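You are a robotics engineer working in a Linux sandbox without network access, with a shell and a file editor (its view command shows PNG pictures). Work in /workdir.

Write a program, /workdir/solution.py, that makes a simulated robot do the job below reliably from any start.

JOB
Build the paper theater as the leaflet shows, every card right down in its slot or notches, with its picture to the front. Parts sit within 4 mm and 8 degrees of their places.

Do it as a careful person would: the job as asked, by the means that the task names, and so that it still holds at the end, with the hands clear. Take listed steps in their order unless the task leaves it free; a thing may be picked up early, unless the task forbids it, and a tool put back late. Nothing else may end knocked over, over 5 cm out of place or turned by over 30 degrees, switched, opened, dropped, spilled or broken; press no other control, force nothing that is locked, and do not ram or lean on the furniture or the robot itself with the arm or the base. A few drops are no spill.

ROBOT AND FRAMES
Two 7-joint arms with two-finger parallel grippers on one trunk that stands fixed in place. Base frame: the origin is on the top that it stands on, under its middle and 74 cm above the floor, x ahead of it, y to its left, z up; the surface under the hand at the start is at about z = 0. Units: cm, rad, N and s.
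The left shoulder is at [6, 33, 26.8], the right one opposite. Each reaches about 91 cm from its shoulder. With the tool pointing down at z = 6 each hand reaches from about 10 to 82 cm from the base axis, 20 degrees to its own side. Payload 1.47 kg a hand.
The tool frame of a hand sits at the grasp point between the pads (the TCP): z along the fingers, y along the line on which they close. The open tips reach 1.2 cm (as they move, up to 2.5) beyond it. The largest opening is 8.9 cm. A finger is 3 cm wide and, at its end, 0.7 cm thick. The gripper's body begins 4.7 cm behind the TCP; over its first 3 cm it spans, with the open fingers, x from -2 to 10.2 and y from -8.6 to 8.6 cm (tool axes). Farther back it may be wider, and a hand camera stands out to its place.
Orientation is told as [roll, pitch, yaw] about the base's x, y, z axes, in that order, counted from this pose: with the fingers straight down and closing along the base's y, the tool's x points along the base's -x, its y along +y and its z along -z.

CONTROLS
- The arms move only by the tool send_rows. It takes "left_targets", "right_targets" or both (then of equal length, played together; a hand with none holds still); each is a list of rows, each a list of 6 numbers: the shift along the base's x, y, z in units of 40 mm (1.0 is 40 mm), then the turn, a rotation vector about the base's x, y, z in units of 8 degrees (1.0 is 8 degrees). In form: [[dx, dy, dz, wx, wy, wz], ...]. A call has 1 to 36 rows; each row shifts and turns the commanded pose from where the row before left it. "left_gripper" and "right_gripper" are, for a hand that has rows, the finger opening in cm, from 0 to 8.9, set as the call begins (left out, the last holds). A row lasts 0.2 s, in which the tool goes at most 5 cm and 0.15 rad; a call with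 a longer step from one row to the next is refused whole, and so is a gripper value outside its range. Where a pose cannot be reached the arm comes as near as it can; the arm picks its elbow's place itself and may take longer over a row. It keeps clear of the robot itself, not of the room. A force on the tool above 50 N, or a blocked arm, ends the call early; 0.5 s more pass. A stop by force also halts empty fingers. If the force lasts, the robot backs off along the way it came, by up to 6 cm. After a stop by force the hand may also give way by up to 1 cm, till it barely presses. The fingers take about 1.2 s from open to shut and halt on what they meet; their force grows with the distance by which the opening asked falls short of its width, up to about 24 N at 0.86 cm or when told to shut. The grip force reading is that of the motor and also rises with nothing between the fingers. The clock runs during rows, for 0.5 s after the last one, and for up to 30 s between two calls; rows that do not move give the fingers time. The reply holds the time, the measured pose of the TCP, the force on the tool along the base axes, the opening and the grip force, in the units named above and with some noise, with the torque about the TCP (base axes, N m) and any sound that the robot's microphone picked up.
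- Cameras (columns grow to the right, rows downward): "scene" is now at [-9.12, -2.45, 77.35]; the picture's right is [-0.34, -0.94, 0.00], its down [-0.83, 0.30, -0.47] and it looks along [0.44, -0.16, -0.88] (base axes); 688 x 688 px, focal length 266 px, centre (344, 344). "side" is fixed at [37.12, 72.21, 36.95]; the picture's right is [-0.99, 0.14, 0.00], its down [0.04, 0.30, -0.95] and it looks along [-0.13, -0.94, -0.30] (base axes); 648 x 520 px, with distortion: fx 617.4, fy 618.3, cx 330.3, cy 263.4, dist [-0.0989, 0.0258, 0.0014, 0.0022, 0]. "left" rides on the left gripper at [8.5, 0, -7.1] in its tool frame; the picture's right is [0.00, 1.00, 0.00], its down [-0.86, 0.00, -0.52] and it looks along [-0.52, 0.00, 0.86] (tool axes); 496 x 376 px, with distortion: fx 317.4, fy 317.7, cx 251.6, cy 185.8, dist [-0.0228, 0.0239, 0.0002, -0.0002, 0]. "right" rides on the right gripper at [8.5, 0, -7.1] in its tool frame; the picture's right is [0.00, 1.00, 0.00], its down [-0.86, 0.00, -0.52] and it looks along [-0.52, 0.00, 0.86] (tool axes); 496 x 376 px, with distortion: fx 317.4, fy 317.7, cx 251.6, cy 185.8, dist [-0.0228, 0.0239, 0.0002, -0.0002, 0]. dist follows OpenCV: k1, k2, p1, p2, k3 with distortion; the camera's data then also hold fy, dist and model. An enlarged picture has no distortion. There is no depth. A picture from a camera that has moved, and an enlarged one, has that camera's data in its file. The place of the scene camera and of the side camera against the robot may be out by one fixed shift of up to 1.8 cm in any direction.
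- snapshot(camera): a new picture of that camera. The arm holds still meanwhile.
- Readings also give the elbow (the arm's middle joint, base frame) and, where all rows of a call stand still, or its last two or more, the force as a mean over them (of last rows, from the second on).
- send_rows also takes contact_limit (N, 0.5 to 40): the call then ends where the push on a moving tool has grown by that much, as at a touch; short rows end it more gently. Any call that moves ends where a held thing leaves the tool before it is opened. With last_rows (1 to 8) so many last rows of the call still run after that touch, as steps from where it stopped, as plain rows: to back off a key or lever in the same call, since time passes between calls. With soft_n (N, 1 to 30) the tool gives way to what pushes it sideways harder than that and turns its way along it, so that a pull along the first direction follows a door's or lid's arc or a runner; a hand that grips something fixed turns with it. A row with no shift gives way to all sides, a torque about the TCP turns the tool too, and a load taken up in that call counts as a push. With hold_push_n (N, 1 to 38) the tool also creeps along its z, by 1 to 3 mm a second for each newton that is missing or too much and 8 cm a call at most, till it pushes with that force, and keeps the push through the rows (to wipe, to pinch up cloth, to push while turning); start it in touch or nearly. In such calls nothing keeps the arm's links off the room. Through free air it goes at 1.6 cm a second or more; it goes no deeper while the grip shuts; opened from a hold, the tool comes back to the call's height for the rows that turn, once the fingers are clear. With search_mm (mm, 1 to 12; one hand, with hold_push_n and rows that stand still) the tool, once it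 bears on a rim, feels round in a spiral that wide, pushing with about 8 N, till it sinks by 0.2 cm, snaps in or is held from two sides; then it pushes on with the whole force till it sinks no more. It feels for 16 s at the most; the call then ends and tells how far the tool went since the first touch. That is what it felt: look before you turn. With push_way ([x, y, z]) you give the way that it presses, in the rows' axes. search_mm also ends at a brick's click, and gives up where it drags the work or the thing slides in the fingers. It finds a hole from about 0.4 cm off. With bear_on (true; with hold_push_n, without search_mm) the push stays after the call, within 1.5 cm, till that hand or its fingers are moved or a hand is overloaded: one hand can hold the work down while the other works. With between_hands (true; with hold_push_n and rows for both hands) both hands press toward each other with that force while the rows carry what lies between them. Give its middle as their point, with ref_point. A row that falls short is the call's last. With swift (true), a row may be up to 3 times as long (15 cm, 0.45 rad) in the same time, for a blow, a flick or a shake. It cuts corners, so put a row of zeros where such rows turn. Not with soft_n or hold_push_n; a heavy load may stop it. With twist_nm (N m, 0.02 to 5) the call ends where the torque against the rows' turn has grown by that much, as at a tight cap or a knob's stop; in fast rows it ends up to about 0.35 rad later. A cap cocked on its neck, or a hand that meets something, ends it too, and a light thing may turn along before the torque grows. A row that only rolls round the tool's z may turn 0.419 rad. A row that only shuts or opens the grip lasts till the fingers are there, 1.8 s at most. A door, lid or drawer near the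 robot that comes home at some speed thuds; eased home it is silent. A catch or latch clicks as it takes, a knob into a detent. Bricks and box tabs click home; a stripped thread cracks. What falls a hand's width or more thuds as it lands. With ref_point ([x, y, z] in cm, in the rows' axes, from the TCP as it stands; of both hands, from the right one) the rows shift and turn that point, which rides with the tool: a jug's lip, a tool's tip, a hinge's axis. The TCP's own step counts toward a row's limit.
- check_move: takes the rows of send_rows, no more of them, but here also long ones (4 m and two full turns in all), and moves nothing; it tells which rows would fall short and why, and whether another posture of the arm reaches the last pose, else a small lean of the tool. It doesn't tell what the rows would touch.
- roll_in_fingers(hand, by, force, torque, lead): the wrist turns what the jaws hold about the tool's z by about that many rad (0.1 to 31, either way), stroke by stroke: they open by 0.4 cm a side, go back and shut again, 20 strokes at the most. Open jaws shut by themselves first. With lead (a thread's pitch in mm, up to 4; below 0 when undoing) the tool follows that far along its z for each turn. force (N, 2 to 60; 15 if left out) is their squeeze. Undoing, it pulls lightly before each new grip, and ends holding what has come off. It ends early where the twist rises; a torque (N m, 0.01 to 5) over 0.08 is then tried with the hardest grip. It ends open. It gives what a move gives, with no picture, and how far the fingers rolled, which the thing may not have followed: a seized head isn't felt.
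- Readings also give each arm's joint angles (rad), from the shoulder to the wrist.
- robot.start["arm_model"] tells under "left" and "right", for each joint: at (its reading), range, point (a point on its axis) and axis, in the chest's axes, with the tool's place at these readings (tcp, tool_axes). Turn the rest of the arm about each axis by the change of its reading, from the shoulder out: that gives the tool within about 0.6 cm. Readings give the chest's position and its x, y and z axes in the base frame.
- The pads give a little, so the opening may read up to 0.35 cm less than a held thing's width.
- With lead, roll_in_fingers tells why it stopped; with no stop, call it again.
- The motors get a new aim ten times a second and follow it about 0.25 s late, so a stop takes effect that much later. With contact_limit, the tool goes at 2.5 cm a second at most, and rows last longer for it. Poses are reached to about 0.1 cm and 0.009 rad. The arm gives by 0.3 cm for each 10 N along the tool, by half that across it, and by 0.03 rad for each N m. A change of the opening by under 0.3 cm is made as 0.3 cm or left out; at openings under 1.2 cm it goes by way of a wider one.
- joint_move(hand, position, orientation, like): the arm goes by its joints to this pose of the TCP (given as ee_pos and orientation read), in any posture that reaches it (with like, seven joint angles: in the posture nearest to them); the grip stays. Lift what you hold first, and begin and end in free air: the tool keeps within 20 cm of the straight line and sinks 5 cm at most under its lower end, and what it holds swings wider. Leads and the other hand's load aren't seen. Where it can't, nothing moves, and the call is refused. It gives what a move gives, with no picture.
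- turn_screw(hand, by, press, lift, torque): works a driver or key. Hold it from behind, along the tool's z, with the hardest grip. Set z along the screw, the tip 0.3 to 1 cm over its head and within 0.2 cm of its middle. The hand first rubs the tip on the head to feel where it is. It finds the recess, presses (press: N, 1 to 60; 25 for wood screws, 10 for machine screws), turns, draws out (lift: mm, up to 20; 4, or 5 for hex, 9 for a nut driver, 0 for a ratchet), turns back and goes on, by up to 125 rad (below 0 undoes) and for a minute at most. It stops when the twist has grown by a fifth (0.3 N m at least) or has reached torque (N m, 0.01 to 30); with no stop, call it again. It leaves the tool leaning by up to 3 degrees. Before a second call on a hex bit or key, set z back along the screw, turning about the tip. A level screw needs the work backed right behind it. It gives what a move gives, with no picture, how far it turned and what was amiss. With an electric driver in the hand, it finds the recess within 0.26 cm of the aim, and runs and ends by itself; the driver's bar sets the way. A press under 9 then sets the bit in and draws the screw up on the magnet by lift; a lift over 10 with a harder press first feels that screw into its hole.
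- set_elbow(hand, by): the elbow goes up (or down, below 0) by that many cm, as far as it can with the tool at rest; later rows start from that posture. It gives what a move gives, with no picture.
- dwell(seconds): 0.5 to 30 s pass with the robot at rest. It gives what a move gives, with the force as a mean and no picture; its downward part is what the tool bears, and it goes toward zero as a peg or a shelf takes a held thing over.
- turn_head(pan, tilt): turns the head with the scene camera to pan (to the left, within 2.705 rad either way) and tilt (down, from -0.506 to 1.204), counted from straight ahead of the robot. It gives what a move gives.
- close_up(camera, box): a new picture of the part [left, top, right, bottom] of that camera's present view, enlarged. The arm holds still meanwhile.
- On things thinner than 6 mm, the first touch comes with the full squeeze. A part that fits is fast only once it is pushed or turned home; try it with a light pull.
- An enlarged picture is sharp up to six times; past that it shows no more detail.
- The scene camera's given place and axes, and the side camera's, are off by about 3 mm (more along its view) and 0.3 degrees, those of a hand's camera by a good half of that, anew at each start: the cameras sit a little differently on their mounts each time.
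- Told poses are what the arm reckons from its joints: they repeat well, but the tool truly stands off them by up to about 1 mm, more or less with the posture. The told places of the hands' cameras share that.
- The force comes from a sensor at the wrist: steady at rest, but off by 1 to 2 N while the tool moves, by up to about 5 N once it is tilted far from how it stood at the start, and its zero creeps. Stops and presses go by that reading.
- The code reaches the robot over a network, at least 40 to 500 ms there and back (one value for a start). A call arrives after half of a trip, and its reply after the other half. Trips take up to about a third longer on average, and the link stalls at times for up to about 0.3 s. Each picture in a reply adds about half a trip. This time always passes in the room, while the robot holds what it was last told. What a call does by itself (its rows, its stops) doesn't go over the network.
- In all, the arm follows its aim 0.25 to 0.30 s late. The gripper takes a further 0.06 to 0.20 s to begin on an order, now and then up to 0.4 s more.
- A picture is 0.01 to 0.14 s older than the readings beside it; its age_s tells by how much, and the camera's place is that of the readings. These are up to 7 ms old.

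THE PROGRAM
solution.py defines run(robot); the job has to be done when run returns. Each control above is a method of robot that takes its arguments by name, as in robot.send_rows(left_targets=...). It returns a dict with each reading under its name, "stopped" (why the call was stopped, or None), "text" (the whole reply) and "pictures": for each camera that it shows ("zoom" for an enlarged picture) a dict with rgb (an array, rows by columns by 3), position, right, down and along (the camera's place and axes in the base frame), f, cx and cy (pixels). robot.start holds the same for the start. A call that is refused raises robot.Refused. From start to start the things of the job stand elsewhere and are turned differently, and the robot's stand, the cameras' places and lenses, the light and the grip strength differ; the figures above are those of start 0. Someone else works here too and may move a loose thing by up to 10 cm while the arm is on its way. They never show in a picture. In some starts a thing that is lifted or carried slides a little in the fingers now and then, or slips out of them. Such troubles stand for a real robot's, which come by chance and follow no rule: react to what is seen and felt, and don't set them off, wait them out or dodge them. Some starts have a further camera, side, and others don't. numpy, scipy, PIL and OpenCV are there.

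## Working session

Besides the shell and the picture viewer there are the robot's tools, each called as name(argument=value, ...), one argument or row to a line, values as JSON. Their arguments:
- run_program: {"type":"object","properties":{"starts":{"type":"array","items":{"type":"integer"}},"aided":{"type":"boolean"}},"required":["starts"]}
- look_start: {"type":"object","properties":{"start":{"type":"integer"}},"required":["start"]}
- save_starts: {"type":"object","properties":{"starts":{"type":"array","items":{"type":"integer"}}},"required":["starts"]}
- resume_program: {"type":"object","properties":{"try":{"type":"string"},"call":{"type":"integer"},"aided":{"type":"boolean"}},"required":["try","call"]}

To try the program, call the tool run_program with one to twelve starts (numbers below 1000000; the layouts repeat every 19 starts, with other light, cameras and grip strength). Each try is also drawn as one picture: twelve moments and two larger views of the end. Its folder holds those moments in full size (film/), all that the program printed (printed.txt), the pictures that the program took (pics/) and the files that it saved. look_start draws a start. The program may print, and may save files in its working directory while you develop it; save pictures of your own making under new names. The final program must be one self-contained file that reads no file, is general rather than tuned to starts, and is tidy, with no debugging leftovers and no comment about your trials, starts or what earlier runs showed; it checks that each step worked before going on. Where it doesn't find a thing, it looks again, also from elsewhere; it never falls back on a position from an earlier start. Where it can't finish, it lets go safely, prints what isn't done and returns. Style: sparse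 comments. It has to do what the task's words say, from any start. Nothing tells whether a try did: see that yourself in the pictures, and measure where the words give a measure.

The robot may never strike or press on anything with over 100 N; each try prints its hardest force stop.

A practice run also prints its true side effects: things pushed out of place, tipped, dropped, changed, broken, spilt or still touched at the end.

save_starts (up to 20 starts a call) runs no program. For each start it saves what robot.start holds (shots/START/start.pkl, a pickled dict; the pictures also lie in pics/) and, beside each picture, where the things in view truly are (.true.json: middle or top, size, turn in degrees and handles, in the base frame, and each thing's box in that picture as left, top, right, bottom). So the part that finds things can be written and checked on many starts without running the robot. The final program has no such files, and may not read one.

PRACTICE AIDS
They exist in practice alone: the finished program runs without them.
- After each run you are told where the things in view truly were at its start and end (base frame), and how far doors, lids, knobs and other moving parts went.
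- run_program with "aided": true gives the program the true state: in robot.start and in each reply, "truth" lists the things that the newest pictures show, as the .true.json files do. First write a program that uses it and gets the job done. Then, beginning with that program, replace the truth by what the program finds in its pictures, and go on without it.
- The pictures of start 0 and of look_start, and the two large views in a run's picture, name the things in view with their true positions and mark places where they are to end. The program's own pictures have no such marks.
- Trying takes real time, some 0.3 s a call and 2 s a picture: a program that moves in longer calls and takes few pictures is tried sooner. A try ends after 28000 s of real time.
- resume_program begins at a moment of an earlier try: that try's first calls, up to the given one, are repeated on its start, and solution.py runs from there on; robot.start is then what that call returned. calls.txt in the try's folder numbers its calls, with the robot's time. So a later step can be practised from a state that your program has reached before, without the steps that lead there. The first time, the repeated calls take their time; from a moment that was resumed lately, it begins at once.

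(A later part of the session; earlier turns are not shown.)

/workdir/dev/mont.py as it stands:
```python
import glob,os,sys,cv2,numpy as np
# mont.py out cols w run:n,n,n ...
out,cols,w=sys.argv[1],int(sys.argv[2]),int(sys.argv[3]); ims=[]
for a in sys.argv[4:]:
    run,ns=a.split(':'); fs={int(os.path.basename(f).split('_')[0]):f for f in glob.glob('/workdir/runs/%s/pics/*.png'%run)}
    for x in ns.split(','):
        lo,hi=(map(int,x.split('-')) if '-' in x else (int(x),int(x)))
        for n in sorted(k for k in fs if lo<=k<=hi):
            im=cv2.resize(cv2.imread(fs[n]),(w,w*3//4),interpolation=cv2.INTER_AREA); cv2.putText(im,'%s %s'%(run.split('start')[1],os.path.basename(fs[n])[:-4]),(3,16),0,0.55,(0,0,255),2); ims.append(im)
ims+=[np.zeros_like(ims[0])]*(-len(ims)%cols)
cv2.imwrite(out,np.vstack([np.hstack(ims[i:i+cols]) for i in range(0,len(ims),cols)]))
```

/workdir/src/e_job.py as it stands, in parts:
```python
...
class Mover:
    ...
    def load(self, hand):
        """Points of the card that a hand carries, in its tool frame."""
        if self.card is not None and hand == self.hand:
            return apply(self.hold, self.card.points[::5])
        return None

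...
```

```bash
cd /workdir; for r in 066_start118 037_start42; do echo $r; grep -v "look (" runs/$r/log.txt 2>/dev/null | grep -A14 "== hill" | cut -c1-200 | head -40; done; grep -v "look (" runs/075_start156/log.txt | head -40 | cut -c1-200; ls runs/075_start156 runs/075_start156/pics | head -120
```

```text
066_start118
== hill #71 t167 left cost 9.6 lean -36 u -9.7
  #85 show q0.97 d [ 0.092 -0.002] 0.10° raw [0.04 0.23]
    #91 line ok   z1.68 err [0.02 0.   0.03] [ 1. -1. -1.] F [0.0, 1.7, -0.5] 0.29 3.5
    #92 line ok   z0.55 err [0.02 0.02 0.35] [ -3. -10.  -1.] F [-1.3, 1.2, 5.5] 0.29 8
  fed 0.05
== hill #95 t232 right cost 10.5 lean 30 u 9.7
  #111 show q1.00 d [-0.117 -0.07 ] -0.09° raw [0.01 0.18]
    #119 line ok   z1.58 err [-0.03  0.05 -0.07] [-3.  1.  0.] F [-0.2, -0.1, -0.2] 0.29 3.5
    #120 line STOP z0.57 err [-0.03  0.03  0.37] [-4. 13. -1.] F [-0.5, -0.1, 0.7] 0.29 8
  fed 0.07
== hill #123 t304 right cost 8.8 lean 0 u 2.4
  #135 show q0.93 d [ 0.058 -0.06 ] -0.10° raw [0.04 0.21]
    #141 line ok   z2.26 err [-0.05  0.02  0.  ] [1. 0. 3.] F [-0.3, 0.3, 0.3] 0.29 3.5
    #142 line ok   z1.82 err [ 0.01 -0.02  0.07] [-0. -2.  1.] F [-0.4, 0.5, 0.8] 0.29 8
  fed 0.07
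  press with right yaw 90 lean -0 tip [2.2 0.  7.5] cost 3.6
    #150 line STOP z10.61 err [ 0.02 -0.01 -0.56] [ 0. -3.  3.] F [-0.2, -0.1, 0.5] 0.0 4
  pressed
== pine tree #152 t377 right cost 2.1 lean -0 u 0.0
  #164 show q1.00 d [ 0.026 -0.086] -0.04° raw [0.06 0.18]
    #170 line ok   z1.48 err [-0.04  0.06  0.08] [7. 2. 4.] F [0.2, 0.2, 0.2] 0.29 8
  fed 0.08
  press with right yaw 180 lean -0 tip [0.  0.  9.3] cost 0.0
    #178 line STOP z12.41 err [ 0.06  0.02 -0.56] [ 3. -0. -3.] F [0.0, -0.2, 0.2] 0.0 4
  pressed
037_start42
== hill #71 t156 left cost 9.6 lean -36 u -9.7
  #85 show q0.98 d [-0.062  0.   ] -0.23° raw [-0.16  0.01]
    #91 line ok   z1.76 err [0.   0.05 0.11] [-3. -3.  1.] F [-0.3, 0.1, 0.3] 0.27 3.5
    #92 line ok   z0.59 err [0.07 0.   0.39] [ -6. -15.  -2.] F [-1.5, -0.1, 6.7] 0.27 8
  fed 0.09
== hill #95 t217 right cost 10.5 lean 30 u 9.7
  #111 show q1.00 d [ 0.021 -0.   ] -0.13° raw [ 0.05 -0.05]
    #119 line ok   z1.64 err [ 0.01  0.07 -0.  ] [ 0. -4. -2.] F [-0.5, -0.1, 0.1] 0.27 3.5
    #120 line STOP z0.59 err [-0.04  0.    0.39] [-2. 10. -1.] F [-0.8, 0.1, 0.6] 0.27 8
  fed 0.09
== hill #123 t287 right cost 8.7 lean 0 u 2.4
  #135 show q0.95 d [0.03 0.  ] 0.49° raw [0.08 0.03]
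    #141 line ok   z2.28 err [-0.   -0.04  0.04] [-3. -1.  2.] F [-0.9, 0.2, 0.6] 0.27 3.5
    #142 line ok   z1.87 err [-0.   -0.    0.12] [-0.  1. -0.] F [-0.2, -1.2, 3.5] 0.27 8
  fed 0.12
  press with right yaw 90 cost 3.6
    #150 line STOP z10.62 err [ 0.05  0.   -0.57] [-1. -4.  2.] F [-0.1, -0.4, 0.9] 0.0 4
  pressed -0.03
== pine tree #152 t356 right cost 2.1 lean -0 u 0.0
  #164 show q1.00 d [0.03 0.  ] 0.22° raw [ 0.08 -0.06]
    #170 line STOP z1.88 err [ 0.03 -0.03  0.48] [ 0.  2. -2.] F [-0.5, -0.3, 0.3] 0.27 8
    #171 line ok   z1.45 err [ 0.03 -0.02  0.05] [ 2.  2. -2.] F [0.0, 0.2, 0.2] 0.27 8
  fed 0.05
  press with right yaw 180 cost 0.0
    #179 line STOP z12.39 err [ 0.06  0.06 -0.54] [ 5. -3.  2.] F [-0.1, 0.1, 0.6] 0.0 4
  #7 found theater base (15.17 0.95 89.82°)
  #8 found holder of the stage arch (28.15 28.34 -103.94°)
  #15 found holder of the night sky (26.31 -25.71 -79.45°)
  camera_fix [-0.05  -0.006 -0.505] [1.398 1.514 0.968] (14.31 0.35 89.34°) q1.00 n1033
  head left [-0.801 -0.596 -0.389] [ 0.169  1.509 -7.988]
  camera_fix [ 0.11   0.345 -0.154] [1.648 1.157 0.596] (14.36 0.35 89.18°) q1.00 n1020
  head right [-0.75  -0.608 -0.394] [  0.158   1.501 -10.512]
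  #54 found holder of the night sky (26.04 -25.99 -79.20°)
  #55 found holder of the stage arch (27.48 27.60 -104.41°)
  edge -15.25
== night sky #56 t104 right cost 11.3 lean -0 u 0.0
  #70 show q0.92 d [-0.004  0.018] -0.28° raw [-0.06  0.05]
    #76 line ok   z2.01 err [-0.03  0.07 -0.04] [4. 5. 1.] F [0.1, 0.0, -0.5] 0.29 3.5
    #77 line STOP z0.73 err [0.11 0.02 0.33] [ 1. -3. -2.] F [-0.2, 0.1, 0.4] 0.29 8
  fed 0.03
== hill #80 t167 left cost 9.6 lean -36 u -9.7
  #94 show q0.99 d [0.036 0.151] -0.38° raw [0.02 0.18]
    #100 line ok   z1.66 err [-0.01  0.04  0.01] [-3. -1. -1.] F [1.2, -0.8, 0.8] 0.29 3.5
    #101 line STOP z0.60 err [-0.02  0.02  0.4 ] [ -4. -13.  -3.] F [1.2, -0.7, 1.2] 0.32 8
  fed 0.10
== hill #104 t225 right cost 10.5 lean 30 u 9.7
  #120 show q1.00 d [-0.006 -0.333] -2.02° raw [ 0.07 -0.3 ]
    #128 line ok   z1.57 err [-0.02 -0.01 -0.08] [ 0. -3. -0.] F [0.2, 0.1, -0.4] 0.29 3.5
    #129 line STOP z0.74 err [-0.04  0.01  0.54] [-3. 12.  2.] F [0.3, 0.2, 1.2] 0.29 8
  fed 0.24
== hill #132 t290 right cost 8.8 lean -0 u 2.4
  #144 show q0.97 d [ 0.564 -0.397] -3.97° raw [ 0.53 -0.38]
    #150 line STOP z2.66 err [-0.   -0.06  0.42] [-6. -6. -3.] F [0.3, 0.2, 0.4] 0.29 3.5
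    #151 line STOP z2.74 err [-0.02 -0.08  0.5 ] [-6.  3. -5.] F [0.4, -0.2, 0.2] 0.29 3.5
    #154 line ok   z2.27 err [-0.    0.01  0.01] [ 3. -6. -3.] F [0.1, 0.2, -0.3] 0.29 3.5
    #155 line STOP z2.16 err [ 0.01 -0.01  0.4 ] [3. 8. 0.] F [0.3, -0.1, 0.7] 0.29 8
    #156 line ok   z2.09 err [ 0.06 -0.16  0.35] [1. 3. 3.] F [1.4, -0.5, 6.4] 0.29 8
    #159 line STOP z2.73 err [-0.08 -0.03  0.49] [2. 1. 5.] F [0.3, 0.2, 0.1] 0.29 3.5
    #160 line STOP z2.72 err [-0.07 -0.05  0.49] [2. 1. 5.] F [0.3, 0.1, 0.0] 0.29 3.5
    #163 line STOP z2.45 err [ 0.01 -0.    0.2 ] [ 3. -1. -4.] F [0.4, 0.0, -0.3] 0.29 3.5
    #164 line STOP z2.44 err [ 0.01 -0.01  0.19] [ 3. -1. -4.] F [0.3, -0.1, 0.0] 0.29 3.5
    #167 line STOP z2.69 err [ 0.02 -0.05  0.46] [-6.  0.  4.] F [0.3, 0.0, 0.1] 0.29 3.5
    #168 line STOP z2.67 err [ 0.01 -0.05  0.44] [-6.  0.  4.] F [0.2, 0.0, -0.1] 0.29 3.5
    #171 line STOP z2.65 err [0.01 0.01 0.38] [ 2. -2. -4.] F [0.4, 0.2, 0.3] 0.29 3.5
    #172 line STOP z2.63 err [-0.05 -0.01  0.36] [ 4. -4. -4.] F [0.2, 0.2, 0.4] 0.29 3.5
runs/075_start156:
calls.txt
film
film.png
log.pkl
log.txt
pics
printed.txt
solution.py

runs/075_start156/pics:
000_left.json
000_left.png
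000_right.json
000_right.png
000_scene.json
000_scene.png
000_side.json
000_side.png
007_scene.json
007_scene.png
008_zoom.json
008_zoom.png
009_zoom.json
009_zoom.png
011_zoom.json
011_zoom.png
013_zoom.json
013_zoom.png
014_zoom.json
014_zoom.png
020_right.json
020_right.png
024_zoom.json
024_zoom.png
030_left.json
030_left.png
034_left.json
034_left.png
037_left.json
037_left.png
041_left.json
041_left.png
045_zoom.json
045_zoom.png
046_zoom.json
046_zoom.png
052_right.json
052_right.png
055_right.json
055_right.png
059_right.json
059_right.png
062_right.json
062_right.png
066_zoom.json
066_zoom.png
067_zoom.json
067_zoom.png
068_zoom.json
068_zoom.png
070_zoom.json
070_zoom.png
074_right.json
074_right.png
077_right.json
077_right.png
088_zoom.json
088_zoom.png
091_right.json
091_right.png
094_right.json
094_right.png
106_left.json
106_left.png
109_left.json
109_left.png
117_zoom.json
117_zoom.png
120_left.json
120_left.png
123_left.json
123_left.png
135_right.json
135_right.png
137_right.json
137_right.png
147_zoom.json
147_zoom.png
153_right.json
153_right.png
155_right.json
155_right.png
165_right.json
165_right.png
167_right.json
167_right.png
175_zoom.json
175_zoom.png
178_right.json
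178_right.png
180_right.json
180_right.png
224_zoom.json
224_zoom.png
227_right.json
227_right.png
229_right.json
229_right.png
232_zoom.json
232_zoom.png
```

```bash
cd /workdir; python3 dev/mont.py /tmp/m.png 3 620 runs/075_start156:135,147,155,165,175,180 2>&1 | tail -3 || true; tail -3 runs/075_start156/log.txt | cut -c1-400
```

```text
    ims+=[np.zeros_like(ims[0])]*(-len(ims)%cols)
                        ~~~^^^
IndexError: list index out of range
RuntimeError: enough
TRUTH bad=11: night 0.10 0.00 0.00 y-0 t0 | BAD hill 0.25 -0.60 1.95 y-0 t7 | BAD pine -26.58 -14.43 -0.15 y-168 t0 | BAD cottage 21.04 -9.49 -0.15 y167 t0 | BAD hedgehog -20.61 -10.07 -0.20 y-168 t0 | BAD toadstool 27.58 -9.24 -0.24 y167 t0 | BAD fence -27.52 -1.57 -0.15 y-168 t0 | BAD stage 25.74 -14.07 -0.20 y167 t3 | BAD left -18.76 -8.66 -12.00 y-78 t0 | BAD right 21.10 -5.71 -12.00 y77 t0 | 
END t410 calls 197 pics 46 cpu 52
```

View /tmp/m.png

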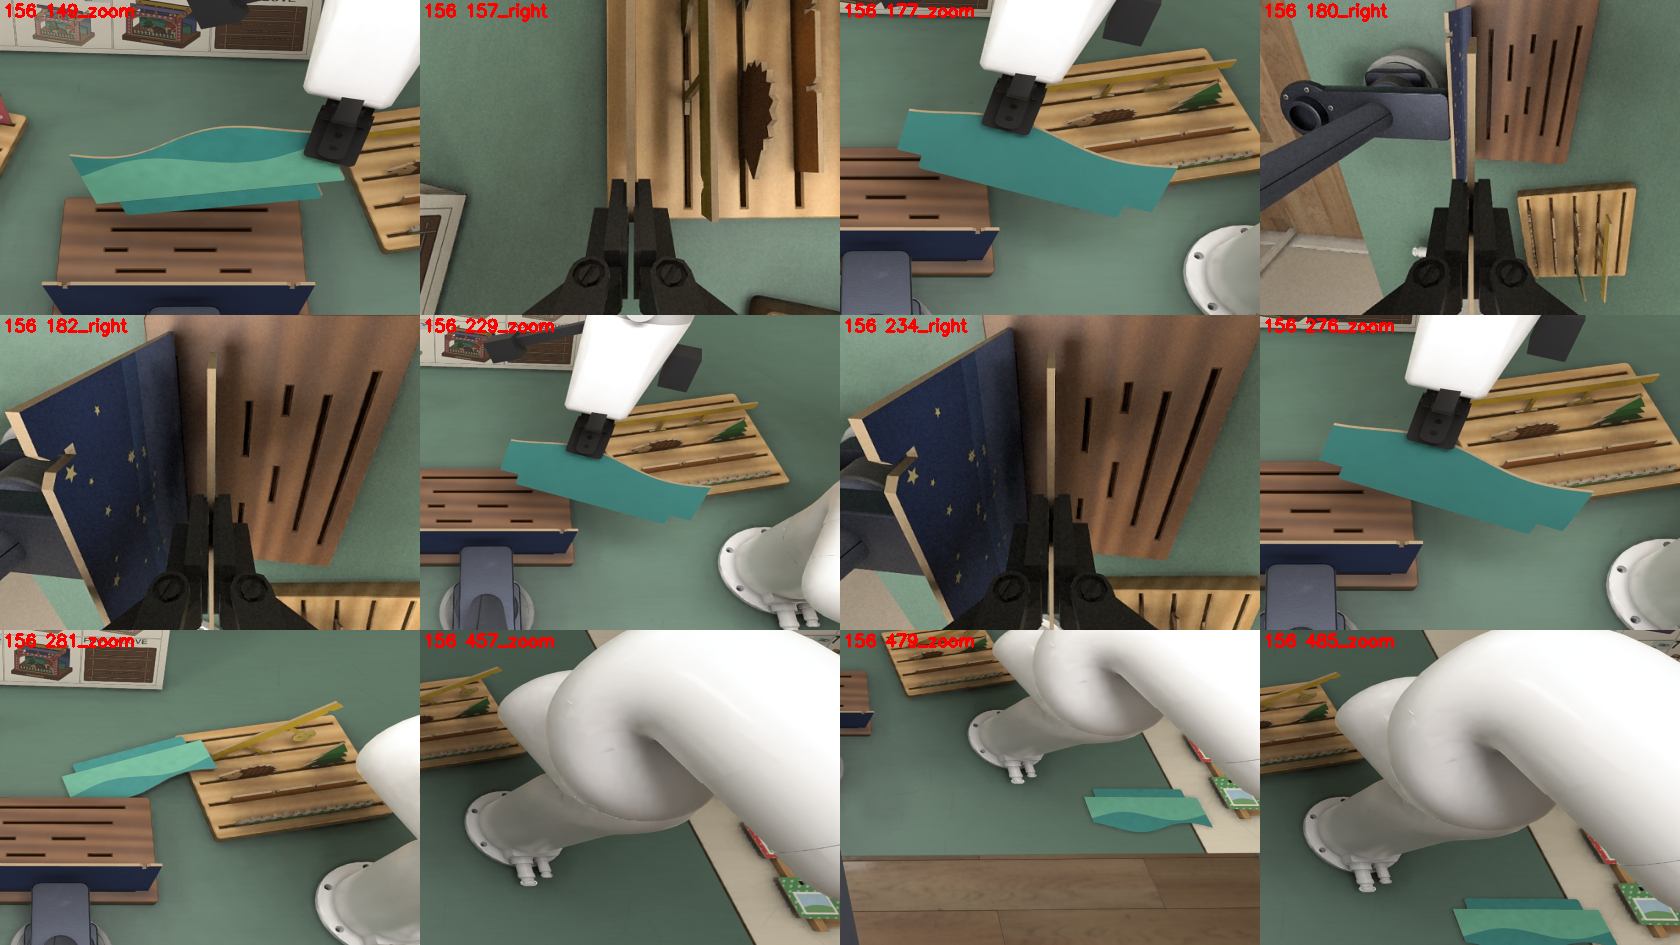

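```bash
cd /workdir; python3 dev/mont.py /tmp/m2.png 3 620 075_start156:135,147,155,165,175,180 2>&1 | tail -3; grep -n "SLOT_TRIES\|NOTCH_TRIES\|def part_way" -A3 src/*.py | head -60; grep -n "hill" src/*.py
```

```text
src/a_kit.py:290:def part_way(depth, tilt):
src/a_kit.py-291-    """Where the night sky leaves the knuckles no room, a card is let go part way in, tilted forward."""
src/a_kit.py-292-    return shift(z=TAB) @ turn(x=deg(tilt)) @ shift(z=-depth)
src/a_kit.py-293-
--
src/e_job.py:332:SLOT_TRIES = [(0, 0), (0, 0.11), (0, -0.11), (0.22, 0.05), (-0.22, -0.05), (0, 0.22), (0, -0.22),
src/e_job.py-333-              (-0.22, 0.1), (0.22, -0.1)]
src/e_job.py:334:NOTCH_TRIES = [(0, 0), (0.25, 0), (-0.25, 0), (0, 0.25), (0, -0.25)]
src/e_job.py-335-
src/e_job.py-336-
src/e_job.py-337-class Record:
--
src/e_job.py:444:        for aside in SLOT_TRIES if berth.is_slot else NOTCH_TRIES:
src/e_job.py-445-            aim = goal @ shift(*aside)
src/e_job.py-446-            path = [aim @ shift(inward, 0, rim + 0.6) @ slant, aim @ shift(z=0 if early else -0.3)]
src/e_job.py-447-            if any(aside):
src/a_kit.py:152:def hill_outline():
src/a_kit.py:318:        Card("hill", 165, hill_outline(), packed(two, 0, 3.6) + packed(one, 0, 7.2), slot(0, 3.6),
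```

View /tmp/m2.png

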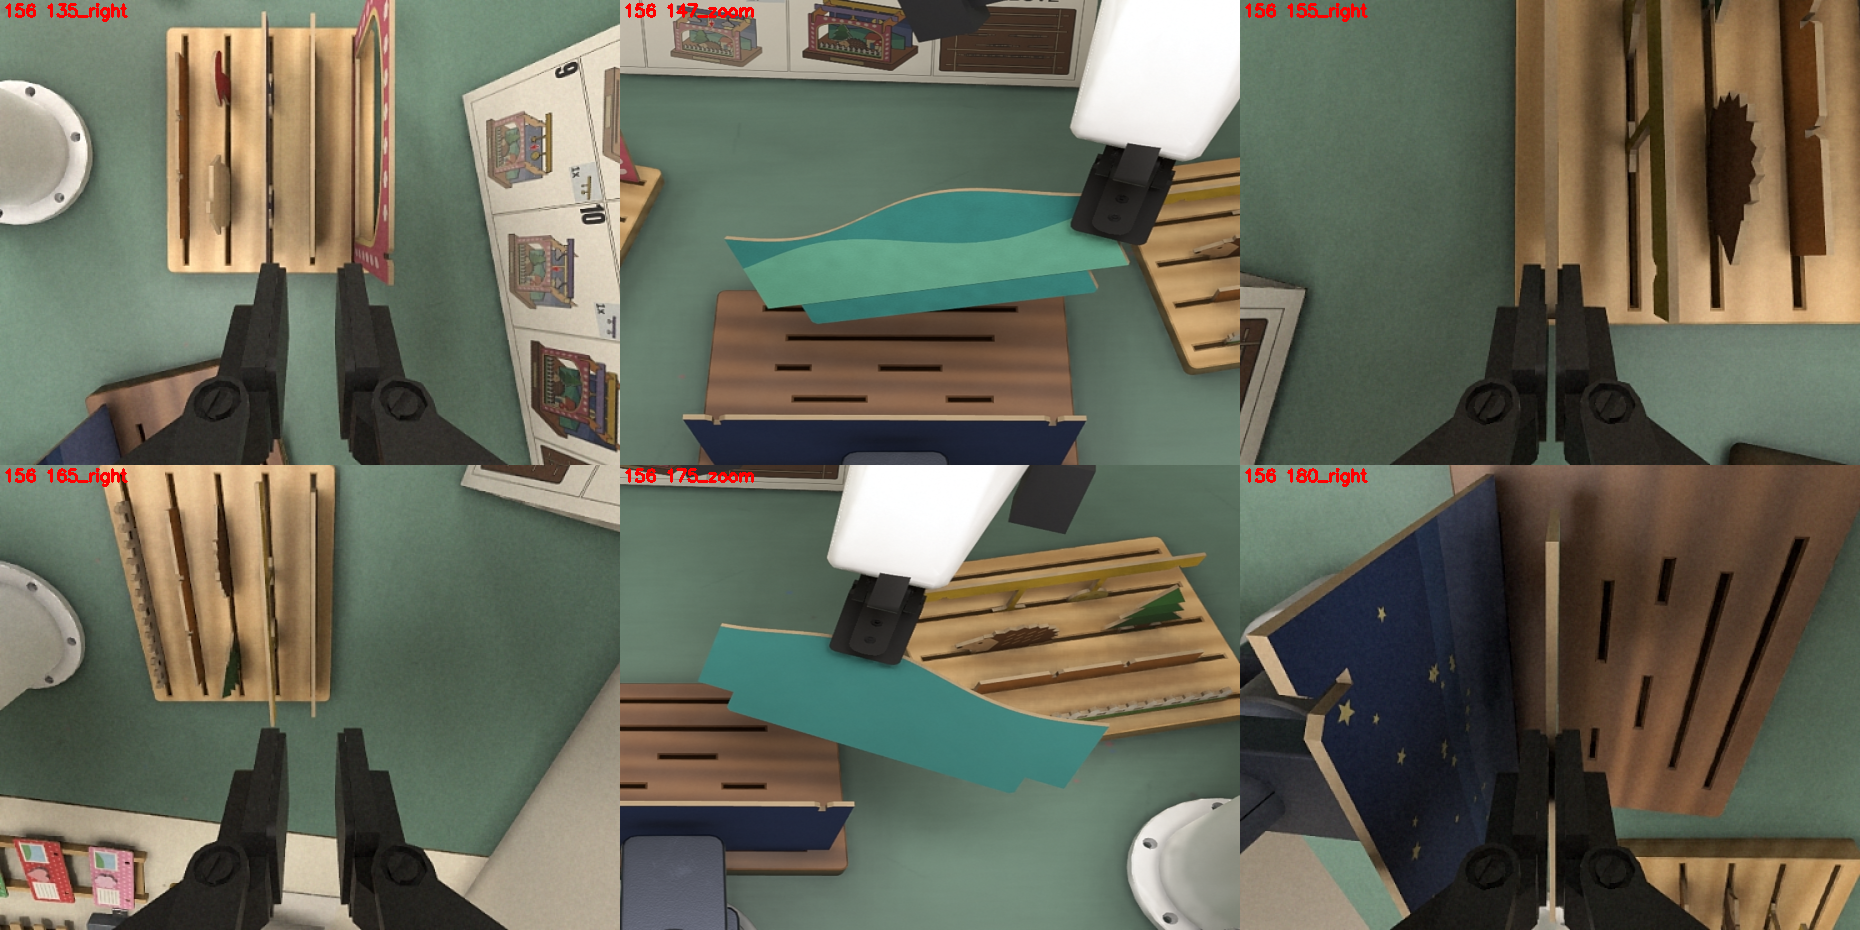

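```bash
cd /workdir; cat dev/mk.py; sed -n 1,75p dev/wrap.py; sed -n 140,200p runs/075_start156/calls.txt | cut -c1-120 | head -30; sed -n 283,300p src/a_kit.py; sed -n 316,321p src/a_kit.py; grep -n "^TAB\|^THICK\|SLOT_W\|^SLOT" src/*.py
```

```text
#!/usr/bin/env python3
# mk.py [final] [cards=0,1] [resume=run:call] [extra=file]
import sys,glob,pickle,base64
code=''.join(open(f).read() for f in sorted(glob.glob('/workdir/src/*.py')))
a=dict(x.split('=',1) if '=' in x else (x,1) for x in sys.argv[1:])
if 'final' not in a:
    code+=open('/workdir/dev/wrap.py').read()
    if 'cards' in a: code+="DEV['cards']=[%s]\n"%a['cards']
    if 'resume' in a:
        run,call=a['resume'].split(':'); d=pickle.load(open(f'/workdir/runs/{run}/log.pkl','rb'))
        code+="DEV['resume']=%r\nDEV['start']=%r\n"%(base64.b64encode(d['states'][int(call)]),base64.b64encode(pickle.dumps({k:d['start'][k] for k in ('arm_model',)})))
        code+="DEV['ov']=%r\n"%base64.b64encode(pickle.dumps(d['ov']))
    if 'extra' in a: code+=''.join(open(f).read() for f in a['extra'].split(','))
    if 'py' in a: code+=a['py']+'\n'
compile(code,'solution.py','exec'); open('/workdir/solution.py','w').write(code); print(len(code.splitlines()),'lines')


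# ======== development wrapper (not part of the final program)
import pickle, traceback, time, base64
np.set_printoptions(precision=3, suppress=True, linewidth=220)
DEV = dict(cards=None, resume=None, extra=None)
class Proxy:
    def __init__(s, robot):
        s._r = robot; s.start = robot.start; s.Refused = robot.Refused; s.log = []; s.t = 0; s.truth = {}; s.n = 0; s.npic = 0
    def __getattr__(s, name):
        def f(**k):
            s.n += 1
            try: r = getattr(s._r, name)(**k)
            except s.Refused as e:
                print('   REFUSED #%d' % s.n, name, k.get('hand'), np.round(k.get('like', 0), 2), e); s.log.append((s.n, name, k, {'refused': str(e)})); raise
            s.t = r.get('t', s.t)
            s.npic += len(r.get('pictures') or {})
            slim = {a: b for a, b in r.items() if a != 'pictures'}
            slim['pictures'] = {c: {a: b for a, b in p.items() if a != 'rgb'} for c, p in (r.get('pictures') or {}).items()}
            s.log.append((s.n, name, k, slim))
            if r.get('stopped') and 'as much as was asked' not in r['stopped']: print('   STOP #%d' % s.n, name, r['stopped'][:200])
            for key in r:
                if 'out of reach' in key: print('   SHORT #%d' % s.n, r[key][:150])
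                if 'sound' in key or 'hear' in key: print('   SOUND #%d' % s.n, key, r[key])
            return r
        return f
def boards(b): return dict(base=b.base, sky=b.holders[0], arch=b.holders[1])
def fp(p): return '(%.2f %.2f %.2f°)' % (p[0, 3], p[1, 3], math.degrees(yaw_of(p)))
def wrap_method(cls, name, after):
    orig = getattr(cls, name)
    def f(self, *a, **k):
        try: r = orig(self, *a, **k)
        except Exception as e:
            if not hasattr(e, 'told'): e.told = 1; print('   ! #%d %s: %s %s' % (PX.n, name, type(e).__name__, e))
            raise
        if after: after(self, r, *a, **k)
        return r
    setattr(cls, name, f)
_fit_board, _fit_card, _camera_fix = fit_board, fit_card, camera_fix
LAST = {}; FITS = []
def fit_board(view, board, pose, cards, reach):
    r = _fit_board(view, board, pose, cards, reach); LAST['b'] = (r, inverse(pose) @ r.pose, reach)
    FITS.append(('board', PX.npic, [k for k, b in boards(BD).items() if b is board][0], view.pose, pose, [(c.name, l) for c, l in cards], reach, tuple(r), np.packbits(view.clear))); return r
def fit_card(view, card, pose, *a, **k):
    r = _fit_card(view, card, pose, *a, **k); LAST['c'] = r if LAST.get('cn') != PX.n or r.quality > LAST['c'].quality else LAST['c']; LAST['cn'] = PX.n
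    FITS.append(('card', PX.npic, card.name, view.pose, pose, a, k, tuple(r), np.packbits(view.clear))); return r
def camera_fix(*a):
    r = _camera_fix(*a); print('  camera_fix', r[0][:3, 3], rotvec(r[0]) * 1000, fp(r[1].pose), 'q%.2f n%d' % r[1][1:]); return r
def _look(self, r, hand, board, *a, **k):
    f, d, reach = LAST['b']; print('  #%d look %s q%.2f n%d reach %g d%s' % (PX.n, fp(board.pose), f.quality, f.count, reach, fp(d)))
def _show(self, r, *a):
    d = inverse(self.plan.hold) @ self.hold; print('  #%d show q%.2f d' % (PX.n, LAST['c'].quality), d[[0, 2], 3], '%.2f°' % math.degrees(rotvec(d)[1]), 'raw', np.round((inverse(self.rig.tool(self.hand) @ self.plan.hold) @ LAST['c'].pose)[[0, 2], 3], 2))
def _plan(self, p, card, *a):
    LAST['hold'] = p.hold; t = inverse(p.hold)
    print('== %s #%d t%.0f %s cost %.1f lean %.0f u %.1f' % (card.name, PX.n, PX.t, p.hand, p.cost, math.degrees(math.atan2(-t[0, 2], -t[2, 2])), t[0, 3]))
    STATES[PX.n] = snapshot_state(BD)
STATES = {}
def berth_state(b, c, berth):
    if berth is None: return None
    if berth in c.seats + c.rests: return (c.seats + c.rests).index(berth)
    return (b.boards.index(berth.board), berth.local, berth.depth)
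def berth_from(b, c, s):
    return None if s is None else (c.seats + c.rests)[s] if isinstance(s, int) else Berth(b.boards[s[0]], s[1], s[2])
OV = {}
def snapshot_state(b):
    cur = LAST.get('cur', b.cards[0])
    if b.overview is not None and not OV:
        v = b.overview.view
        OV.update(view={k: x for k, x in v.__dict__.items() if k not in ('rgb', 'clear')}, jpg=cv2.imencode('.jpg', v.rgb.astype(np.uint8), [1, 93])[1], boards=[x.pose for x in b.boards], joints={h: b.rig.joints(h) for h in HANDS})
    return pickle.dumps(dict(boards={k: v.pose for k, v in boards(b).items()}, cards=[(berth_state(b, c, c.berth), c.home, c.facing_known) for c in b.cards], mount=b.mount_error, head=b.head_error,
        trail=b.trail, cur=b.cards.index(cur), origin=berth_state(b, cur, b.tried.origin if b.tried else None), headview={k: (v if k not in ('rgb', 'clear') else None) for k, v in b.rig.head.__dict__.items()}))
def restore_state(b, blob):
    d = pickle.loads(base64.b64decode(blob)); OV.update(pickle.loads(base64.b64decode(DEV['ov'])))
    v = View(dict(PX.start['pictures']['scene'], rgb=cv2.imdecode(OV['jpg'], 1))); v.__dict__.update(OV['view'])
    for x, p in zip(b.boards, OV['boards']): x.pose = p
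140 313.0 s send_rows
141 315.1 s send_rows
142 317.1 s joint_move
143 318.0 s send_rows
144 318.2 s close_up
145 319.8 s joint_move
146 320.9 s send_rows
147 321.0 s snapshot
148 328.4 s send_rows
149 328.6 s snapshot
150 331.8 s send_rows
151 333.0 s send_rows
152 334.1 s send_rows
153 335.4 s send_rows
154 338.2 s send_rows
155 341.0 s send_rows
156 342.5 s send_rows
157 344.0 s send_rows
158 345.5 s send_rows
159 347.8 s send_rows
160 349.2 s send_rows
161 350.3 s send_rows
162 351.6 s send_rows
163 354.3 s send_rows
164 355.5 s send_rows
165 356.8 s send_rows
166 358.1 s send_rows
167 360.5 s send_rows
168 361.9 s send_rows
169 363.2 s send_rows
def end_grips(height_left, height_right):
    """Leaning grips at a card's ends, which keep the knuckles beside a taller neighbour."""
    return [Grip(side * u, z, side * deg(lean), cost)
            for u, lean, cost in ((8.3, 36, 0), (7.8, 45, 0.5), (8.5, 30, 0.35))
            for side, z in ((-1, height_left), (1, height_right))]


def part_way(depth, tilt):
    """Where the night sky leaves the knuckles no room, a card is let go part way in, tilted forward."""
    return shift(z=TAB) @ turn(x=deg(tilt)) @ shift(z=-depth)


def make_kit():
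    """The base, the two holders, and the cards in the leaflet's order."""
    base = Board("theater base", 7.6, 2.2, [(0, 6, 8.17), (0, 3.6, 7.17), (-4.6, 1.2, 1.37), (3.4, 1.2, 2.17),
                                            (-1.2, -1.2, 1.87), (5.6, -1.2, 1.07), (0, -3.6, 6.17), (0, -6, 7.67)])
    rows = [(0, v, 9.97) for v in (-7.2, -3.6, 0, 3.6, 7.2)]
    one, two = (Board(f"holder of the {tallest}", 8.8, 1.8, rows) for tallest in ("night sky", "stage arch"))
        Card("night sky", 228, tall_outline(8), packed(one, 0, 7.2), slot(0, 6),
             top_grips(8.8) + top_grips(11.3, cost=4)),
        Card("hill", 165, hill_outline(), packed(two, 0, 3.6) + packed(one, 0, 7.2), slot(0, 3.6),
             end_grips(4.1, 3.7) + top_grips(6.7, (2.4,), cost=1), (np.eye(4), part_way(0.45, 7))),
        Card("pine tree", 125, PINE, packed(one, 5.2, 0), slot(-4.6, 1.2), top_grips(7.5), [part_way(0.8, 2)]),
        Card("cottage", 25, COTTAGE, packed(two, 4, -3.6), slot(3.4, 1.2), top_grips(5.4), [part_way(0.55, 5)]),
src/a_kit.py:125:TAB = 1.5
src/c_vision2.py:5:SLOT_KIND, HIDING_KIND = 4, 5
src/e_job.py:81:TABLE = ((30, -5), (24, 58))
src/e_job.py:332:SLOT_TRIES = [(0, 0), (0, 0.11), (0, -0.11), (0.22, 0.05), (-0.22, -0.05), (0, 0.22), (0, -0.22),
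```

```bash
cd /workdir; sed -n 75,200p dev/wrap.py; grep -n "def slot\b\|def slot(" -B1 -A8 src/a_kit.py; grep -n "class Board" -A32 src/a_kit.py
```

```text
    for x, p in zip(b.boards, OV['boards']): x.pose = p
    joints = b.rig.joints; b.rig.joints = lambda h: OV['joints'][h]; b.overview = b.sighting(v, np.array([25, 0, 0])); b.rig.joints = joints
    for k, v in d['boards'].items(): boards(b)[k].pose = v
    for c, (s, home, fk) in zip(b.cards, d['cards']): c.berth, c.home, c.facing_known = berth_from(b, c, s), home, fk
    b.mount_error, b.head_error, b.trail = d['mount'], d['head'], d['trail']
    cur = b.cards[d['cur']]; DEV['first'] = d['cur']; DEV['origin'] = (cur, berth_from(b, cur, d['origin']))
    b.rig.head = View(PX.start['pictures']['scene']); b.rig.head.__dict__.update({k: v for k, v in d['headview'].items() if v is not None})
_line = Rig.line
def line(self, hand, poses, pace=2.5, limit=None, rest=0):
    r = _line(self, hand, poses, pace, limit, rest)
    if pace < 0.3 or not r:
        hold = BD.hold if BD.card is not None else np.eye(4)
        e = inverse(poses[-1] @ hold) @ self.tool(hand) @ hold
        print('    #%d line %s z%.2f err' % (PX.n, 'ok  ' if r else 'STOP', (self.tool(hand) @ hold)[2, 3]), np.round(e[:3, 3], 2), np.round(rotvec(e) * 1000), 'F', self.state[hand + '_ft_force'], self.opening(hand), limit)
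    return r
Rig.line = line
_swing = Rig.swing
def swing(self, hand, pose, posture):
    r = _swing(self, hand, pose, posture); d = self.joints(hand) - posture
    if np.abs(d).max() > 0.4: print('    #%d swing posture off' % PX.n, d)
    return r
Rig.swing = swing
wrap_method(Builder, 'look', _look); wrap_method(Builder, 'show', _show); wrap_method(Planner, 'plan', _plan)
wrap_method(Builder, 'search', lambda s, r, v, b: r and print('  #%d found' % PX.n, b.name, fp(b.pose)))
wrap_method(Builder, 'calibrate', lambda s, r, h: print('  head', h, apply(s.head_error[h], (15, 0, 29)) - (15, 0, 29), rotvec(s.head_error[h]) * 1000))
for _n in ('advance', 'calibrate_mount', 'find'): wrap_method(Builder, _n, None)
wrap_method(Builder, 'feed_in', lambda s, r, *a: print('  fed %.2f' % r))
wrap_method(Builder, 'press_home', lambda s, r, *a: print('  pressed'))
wrap_method(Planner, 'press_plan', lambda s, r, *a: print('  press with', r[0], 'yaw %.0f lean %.0f tip %s cost %.1f' % (math.degrees(yaw_of(r[1] @ TOOL_DOWN)), math.degrees(math.asin(-r[1][0, 2])), np.round(apply(r[1], (0, 0, TIP)), 2), r[2].cost)))
def pose_text(card, p): return 'c(%.1f %.1f %.1f) n%s up%s' % (*apply(p, card.centre), np.round(p[:3, 1], 2), np.round(p[:3, 2], 2))
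TRUE = {}
def true_text(card):
    key = 'notched rail' if 'rail' in card.name else card.name; ts = [t for t in BD.rig.state.get('truth', []) if t['name'].startswith(key)]
    return ' '.join('T%s y%.0f t%.0f' % (t['centre'], t['yaw'], t['tilt']) for t in ts)
_verdict = Hunt.verdict
def verdict(self, *a):
    t = time.process_time(); r = _verdict(self, *a)
    print('  #%d verdict n%d r%.2f l%.2f' % (PX.n, len(self.sightings), *r[1:]), pose_text(self.card, r[0]), 'mid', np.round(apply(r[0], (0, 0, self.card.height / 2)), 1), true_text(self.card)); FITS.append(('verdict', PX.npic, self.card.name, r, [s.view.pose for s in self.sightings])); return r
Hunt.verdict = verdict
_recover = Builder.recover
def recover(self, card):
    STATES[PX.n] = snapshot_state(self); print('>> recover %s #%d t%.0f' % (card.name, PX.n, PX.t)); _recover(self, card)
    if card.berth: print('  berth', card.berth.board.name, fp(card.berth.local), card.facing_known)
Builder.recover = recover
def _grasp(self, g):
    if not g.plan: return print('  no grasp')
    h = inverse(g.plan.hold); print('  grasp %s c%.1f lean %.0f tip(%.1f %.1f) pitch %.0f z%s -> %s' % (g.plan.hand, g.cost, math.degrees(math.atan2(-h[0, 2], -h[2, 2])), *apply(h, (0, 0, TIP))[::2], math.degrees(math.asin((inverse(self.pose) @ g.tool)[1, 2])), np.round(g.tool[:3, 2], 2), g.plan.landing.berth and g.plan.landing.berth.board.name))
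wrap_method(Salvage, 'grasp', _grasp)
wrap_method(Salvage, 'slide', lambda s, r: print('  slide', r and '%s c%.1f n%d %s lean %.0f edge %.2f turn %.0f to %s' % (r.hand, r.cost, len(r.tools), 'press' if r.bears_down else 'shove', math.degrees(math.acos(min(1, -r.tools[0][2, 2]))), s.terrain.edge, math.degrees(yaw_of(r.tools[-1] @ inverse(r.tools[0]))), pose_text(s.card, r.tools[-1] @ inverse(r.tools[1 - r.bears_down]) @ s.pose))))
wrap_method(Rig, 'wipe', lambda s, r, h, p, f: print('    #%d wiped err' % PX.n, np.round((s.tool(h) - p[-1])[:3, 3], 2), np.round(rotvec(s.tool(h) @ inverse(p[-1])) * 1000), 'F', s.state[h + '_ft_force']))
wrap_method(Builder, 'lay_down', lambda s, r: print('  #%d laid down' % PX.n, s.trail[0]))
wrap_method(Builder, 'shut_on', lambda s, r, c, h, *a: s.tried.poses and print('  #%d shut' % PX.n, r, s.rig.opening(h), s.rig.state[h + '_ft_force']))
wrap_method(Builder, 'survey', lambda s, r: print('  edge %.2f' % table_edge(s.overview)))
_pict = shows_a_picture
def shows_a_picture(view, card, pose):
    r = _pict(view, card, pose); print('    picture', r, 'front toward camera', view.eye(pose)[1] < 0); return r
_marks = rim_marks; MARKS = {}
def rim_marks(view, card, others):
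    r = _marks(view, card, others); MARKS.setdefault(card.name, []).append(r); return r
def mark_text(v):
    a, n = sum(v); s = a / (n + 5); return '%.2f%+.2f/%d' % (s[0], s[0] - s[1:].max(), n[0])
def _astray(self, r):
    print('  #%d inspected' % PX.n, 'views %d' % max(map(len, MARKS.values()), default=0), ' '.join('%s %s' % (k.split()[0], mark_text(v)) for k, v in MARKS.items()), '! ASTRAY %s' % [(c.name, round(s[2, 0], 2), round(s[2, 3], 2)) for c, s in r] if r else ''); MARKS.clear()
    if r and 'truth' in self.rig.state: report(self.rig.state['truth'], 'NOW')
wrap_method(Builder, 'astray', _astray)
wrap_method(Builder, 'take_down', lambda s, r, c: print('  taken down', c.name))
def report(truth, tag='TRUTH'):
    b = [t for t in truth if t['name'] == 'theater base']
    if not b: return print('NO BASE IN TRUTH')
    pose = planar(*b[0]['centre'][:2], deg(b[0]['yaw'])); out = []; bad = 0
    mine = BD.base.pose
    if mine is not None and abs(wrap(yaw_of(mine) - yaw_of(pose))) < deg(0.7) and norm((mine - pose)[:2, 3]) < 0.15: pose = planar(*b[0]['centre'][:2], yaw_of(mine))
    for c in BD.cards:
        want = apply(c.seats[0].local, (0, 0, c.height / 2)); key = 'notched rail' if 'rail' in c.name else c.name
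        ts = [t for t in truth if t['name'].startswith(key)]
        if not ts: out.append(c.name + ' ?'); continue
        t = min(ts, key=lambda t: norm(apply(inverse(pose), t['centre']) - want)); e = apply(inverse(pose), t['centre']) - want
        a = math.degrees(wrap(deg(t['yaw']) - yaw_of(pose @ c.seats[0].local))); a = (a + 90) % 180 - 90 if 'rail' in c.name else a
        ok = norm(e) < 0.4 and abs(a) < 8 and t['tilt'] < 8; bad += not ok
        out.append('%s%s %.2f %.2f %.2f y%.0f t%d' % ('' if ok else 'BAD ', c.name.split()[0], *e, a, t['tilt']))
    print(tag + ' bad=%d:' % bad, ' | '.join(out))
_init = Builder.__init__
def init(self, robot):
    global BD
    _init(self, robot); BD = self
    if DEV['resume']:
        restore_state(self, DEV['resume']); self.prepare = self.inspect if DEV.get('inspect') else lambda: None
    for i, c in enumerate(self.cards):
        if DEV['cards'] is not None and i not in DEV['cards']: c.jolts = 99
Builder.__init__ = init
_advance = Builder.advance
def advance(self, card):
    LAST['cur'] = card
    if DEV.get('origin') and DEV['origin'][0] is card: self.tried.origin = DEV.pop('origin')[1] or self.tried.origin
    r = _advance(self, card)
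    if r and DEV['extra']: DEV['extra'](self, card)
    return r
Builder.advance = advance
_run = run
def run(robot):
    global PX
    PX = Proxy(robot)
    if DEV['resume'] and 'arm_model' not in robot.start: PX.start = {**pickle.loads(base64.b64decode(DEV['start'])), **{k: v for k, v in robot.start.items() if k != 'pictures'}}
    if DEV['resume']: PX.start = dict(PX.start); PX.start['pictures'] = {'scene': dict(rgb=np.zeros((688, 688, 3), np.uint8), right=[1,0,0], down=[0,1,0], along=[0,0,1], position=[0,0,0], f=1, cx=1, cy=1)}
    t0 = time.process_time(); import sys; out = sys.stdout; sys.stdout = open('log.txt', 'w', buffering=1)
    try: _run(PX)
    except Trouble as e: print('GAVE UP', e)
    except Exception: traceback.print_exc(file=__import__('sys').stdout)
    finally:
        try:
            BD.head_view(apply(BD.base.pose, corners((-12, 12, -10, 10, 0, 17))), 'left')
            if 'truth' in BD.rig.state: report(BD.rig.state['truth'])
        except Exception: traceback.print_exc(file=__import__('sys').stdout)
        print('END t%.0f calls %d pics %d cpu %.0f' % (PX.t, PX.n, PX.npic, time.process_time() - t0))
        sys.stdout = out; print(' '.join(l[:60].strip() for l in open('log.txt') if l.startswith(('TRUTH bad', 'Not fin', 'Traceback', 'END')))[:200])
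        pickle.dump(dict(log=PX.log, states=STATES, ov=OV, fits=FITS, start={k: v for k, v in PX.start.items() if k != 'pictures'}), open('log.pkl', 'wb'))
304-
305:    def slot(u, v):
306-        return [Berth(base, shift(u, v, 0.7), TAB)]
307-
308-    def across(u):
309-        return [Berth(base, shift(u, 0, 12.5) @ turn(z=deg(yaw)), 2.2) for yaw in (90, -90)]
310-
311-    def hung(v, z):
312-        return [Berth(base, shift(0, v, z), 1.4)]
313-
193:class Board:
194-    """The theater's base or a card holder: a slotted block; a slot is (u, v, half length)."""
195-
196-    def __init__(self, name, half_depth, top, slots):
197-        self.name = name
198-        self.half_size = (10.5, half_depth)
199-        self.top = top
200-        self.slots = slots
201-        self.pose = None
202-        self.just_found = self.vouched_for = False
203-
204-
205-class Berth:
206-    """Where a card stands on a board, and how deep it goes in there."""
207-
208-    def __init__(self, board, local, depth):
209-        self.board, self.local, self.depth = board, local, depth
210-        self.is_slot = local[2, 3] < board.top
211-
212-    @property
213-    def pose(self):
214-        return self.board.pose @ self.local
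215-
216-
217-class Card:
218-    """A part of the kit: its shape, its berths in the holders and in the theater, and where it is now."""
219-
220-    def __init__(self, name, hue, outline, rests, seats, grips, releases=(np.eye(4),), window=None):
221-        self.name, self.hue, self.rests, self.seats = name, hue, rests, seats
222-        self.grips, self.releases = grips, releases
223-        self.berth, self.home, self.facing_known = rests[0], False, True
224-        self.stance, self.jolts = np.eye(4), 0
225-        self.is_like_wood = 15 < hue < 50
```

```bash
cd /workdir; python3 - <<'E'
import pickle,numpy as np
d=pickle.load(open('runs/075_start156/log.pkl','rb'))
print(sorted(d['states']))
for n,name,k,r in d['log']:
    if 148<=n<=165 or 179<=n<=180:
        print(n,name,r['right_ee_pos'],r['right_orientation'],r['right_ft_force'],r['right_ft_torque'],(r.get('stopped') or '')[:110])
print([t for t in d['log'][-1][3]['truth'] if t['name'][:4] in('hill','thea','nigh')])
E
grep "look (" runs/075_start156/log.txt | tail -6; sed -n 1,128p src/d_rig.py | grep -n "def line" -A22; sed -n 66,80p src/e_job.py
grep -h "does not go in" runs/0[5-7]*/log.txt runs/07[0-4]*/printed.txt 2>/dev/null | wc -l; grep -l "does not go in" runs/0[4-7]*/log.txt
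```

```text
[56, 80, 104, 132]
148 send_rows [12.16, 3.43, 12.92] [-0.126, -0.124, -1.567] [0.2, 0.1, -0.3] [-0.02, 0.01, 0.02] 
  #135 look (26.12 -25.96 -79.25°) q1.00 n96 reach 0 d(0.12 0.04 0.13°)
  #137 look (26.11 -26.02 -79.35°) q1.00 n86 reach 0 d(0.06 -0.02 -0.10°)
  #147 look (14.39 0.31 89.12°) q1.00 n212 reach 0 d(0.04 0.04 -0.11°)
  #149 look (14.42 0.28 89.01°) q1.00 n157 reach 0 d(-0.03 -0.03 -0.11°)
  #192 look (14.40 0.34 89.10°) q1.00 n212 reach 0 d(0.06 0.02 0.08°)
  #194 look (14.40 0.28 89.03°) q1.00 n159 reach 0 d(-0.06 0.00 -0.07°)
64:    def line(self, hand, poses, pace=2.5, limit=None, rest=0):
65-        """Goes through poses; tells whether it got through without a touch."""
66-        rows, passed = self.steps(hand, poses, pace)
67-        if not self.rows(hand, rows + [np.zeros(6)] * rest, contact_limit=limit):
68-            tool = self.tool(hand)
69-            nearest = min(passed, key=lambda pose: norm((pose - tool)[:3, 3]) + 20 * norm(rotvec(inverse(pose) @ tool)))
70-            self.settle(hand, shift(z=tool[2, 3] - nearest[2, 3]) @ nearest)
71-            return False
72-        if not self.settle(hand, passed[-1]):
73-            raise OutOfReach(f"the {hand} arm fell short")
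74-        return True
75-
76-    def wipe(self, hand, poses, bear_down):
77-        """From a touch, goes level through poses, bearing down by the arm's own give or else just clear."""
78-        up, limit = (-0.4, 24) if bear_down else (0.07, 4)
79-        self.rows(hand, [np.r_[0, 0, up / 2, 0, 0, 0] / ROW_UNIT] * 2)
80-        for _ in range(5):
81-            self.aim[hand] = start = self.tool(hand)
82-            ahead = shift(z=start[2, 3] - poses[0, 2, 3]) @ poses[norm((poses[:-1] - start)[:, :2, 3]).argmin() + 1:]
83-            through = self.rows(hand, self.steps(hand, ahead, 0.3)[0], contact_limit=limit)
84-            if through or are_close(start, self.tool(hand), 0.3, 1):
85-                break
86-        self.aim[hand] = self.tool(hand)
        self.park(other_hand(hand))
        self.travel(hand, station.posture)

    def descend(self, hand, pose, plumb=0.4):
        """Goes down to a pose in free air; after a plumb stretch the arm's error is steady and can be allowed for."""
        for _ in range(2):
            if self.rig.line(hand, [shift(z=plumb) @ pose, pose], 0.5, 5, rest=1):
                self.rig.aim[hand] = self.rig.tool(hand)
                return
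            self.rig.rise(hand, 0.5)
        raise Trouble("the hand met something on its way down")


# ---------------------------------------------------------------- looking

1
runs/041_start62/log.txt
runs/044_start77/log.txt
runs/075_start156/log.txtTraceback (most recent call last):
  File "<stdin>", line 6, in <module>
KeyError: 'right_ee_pos'
```

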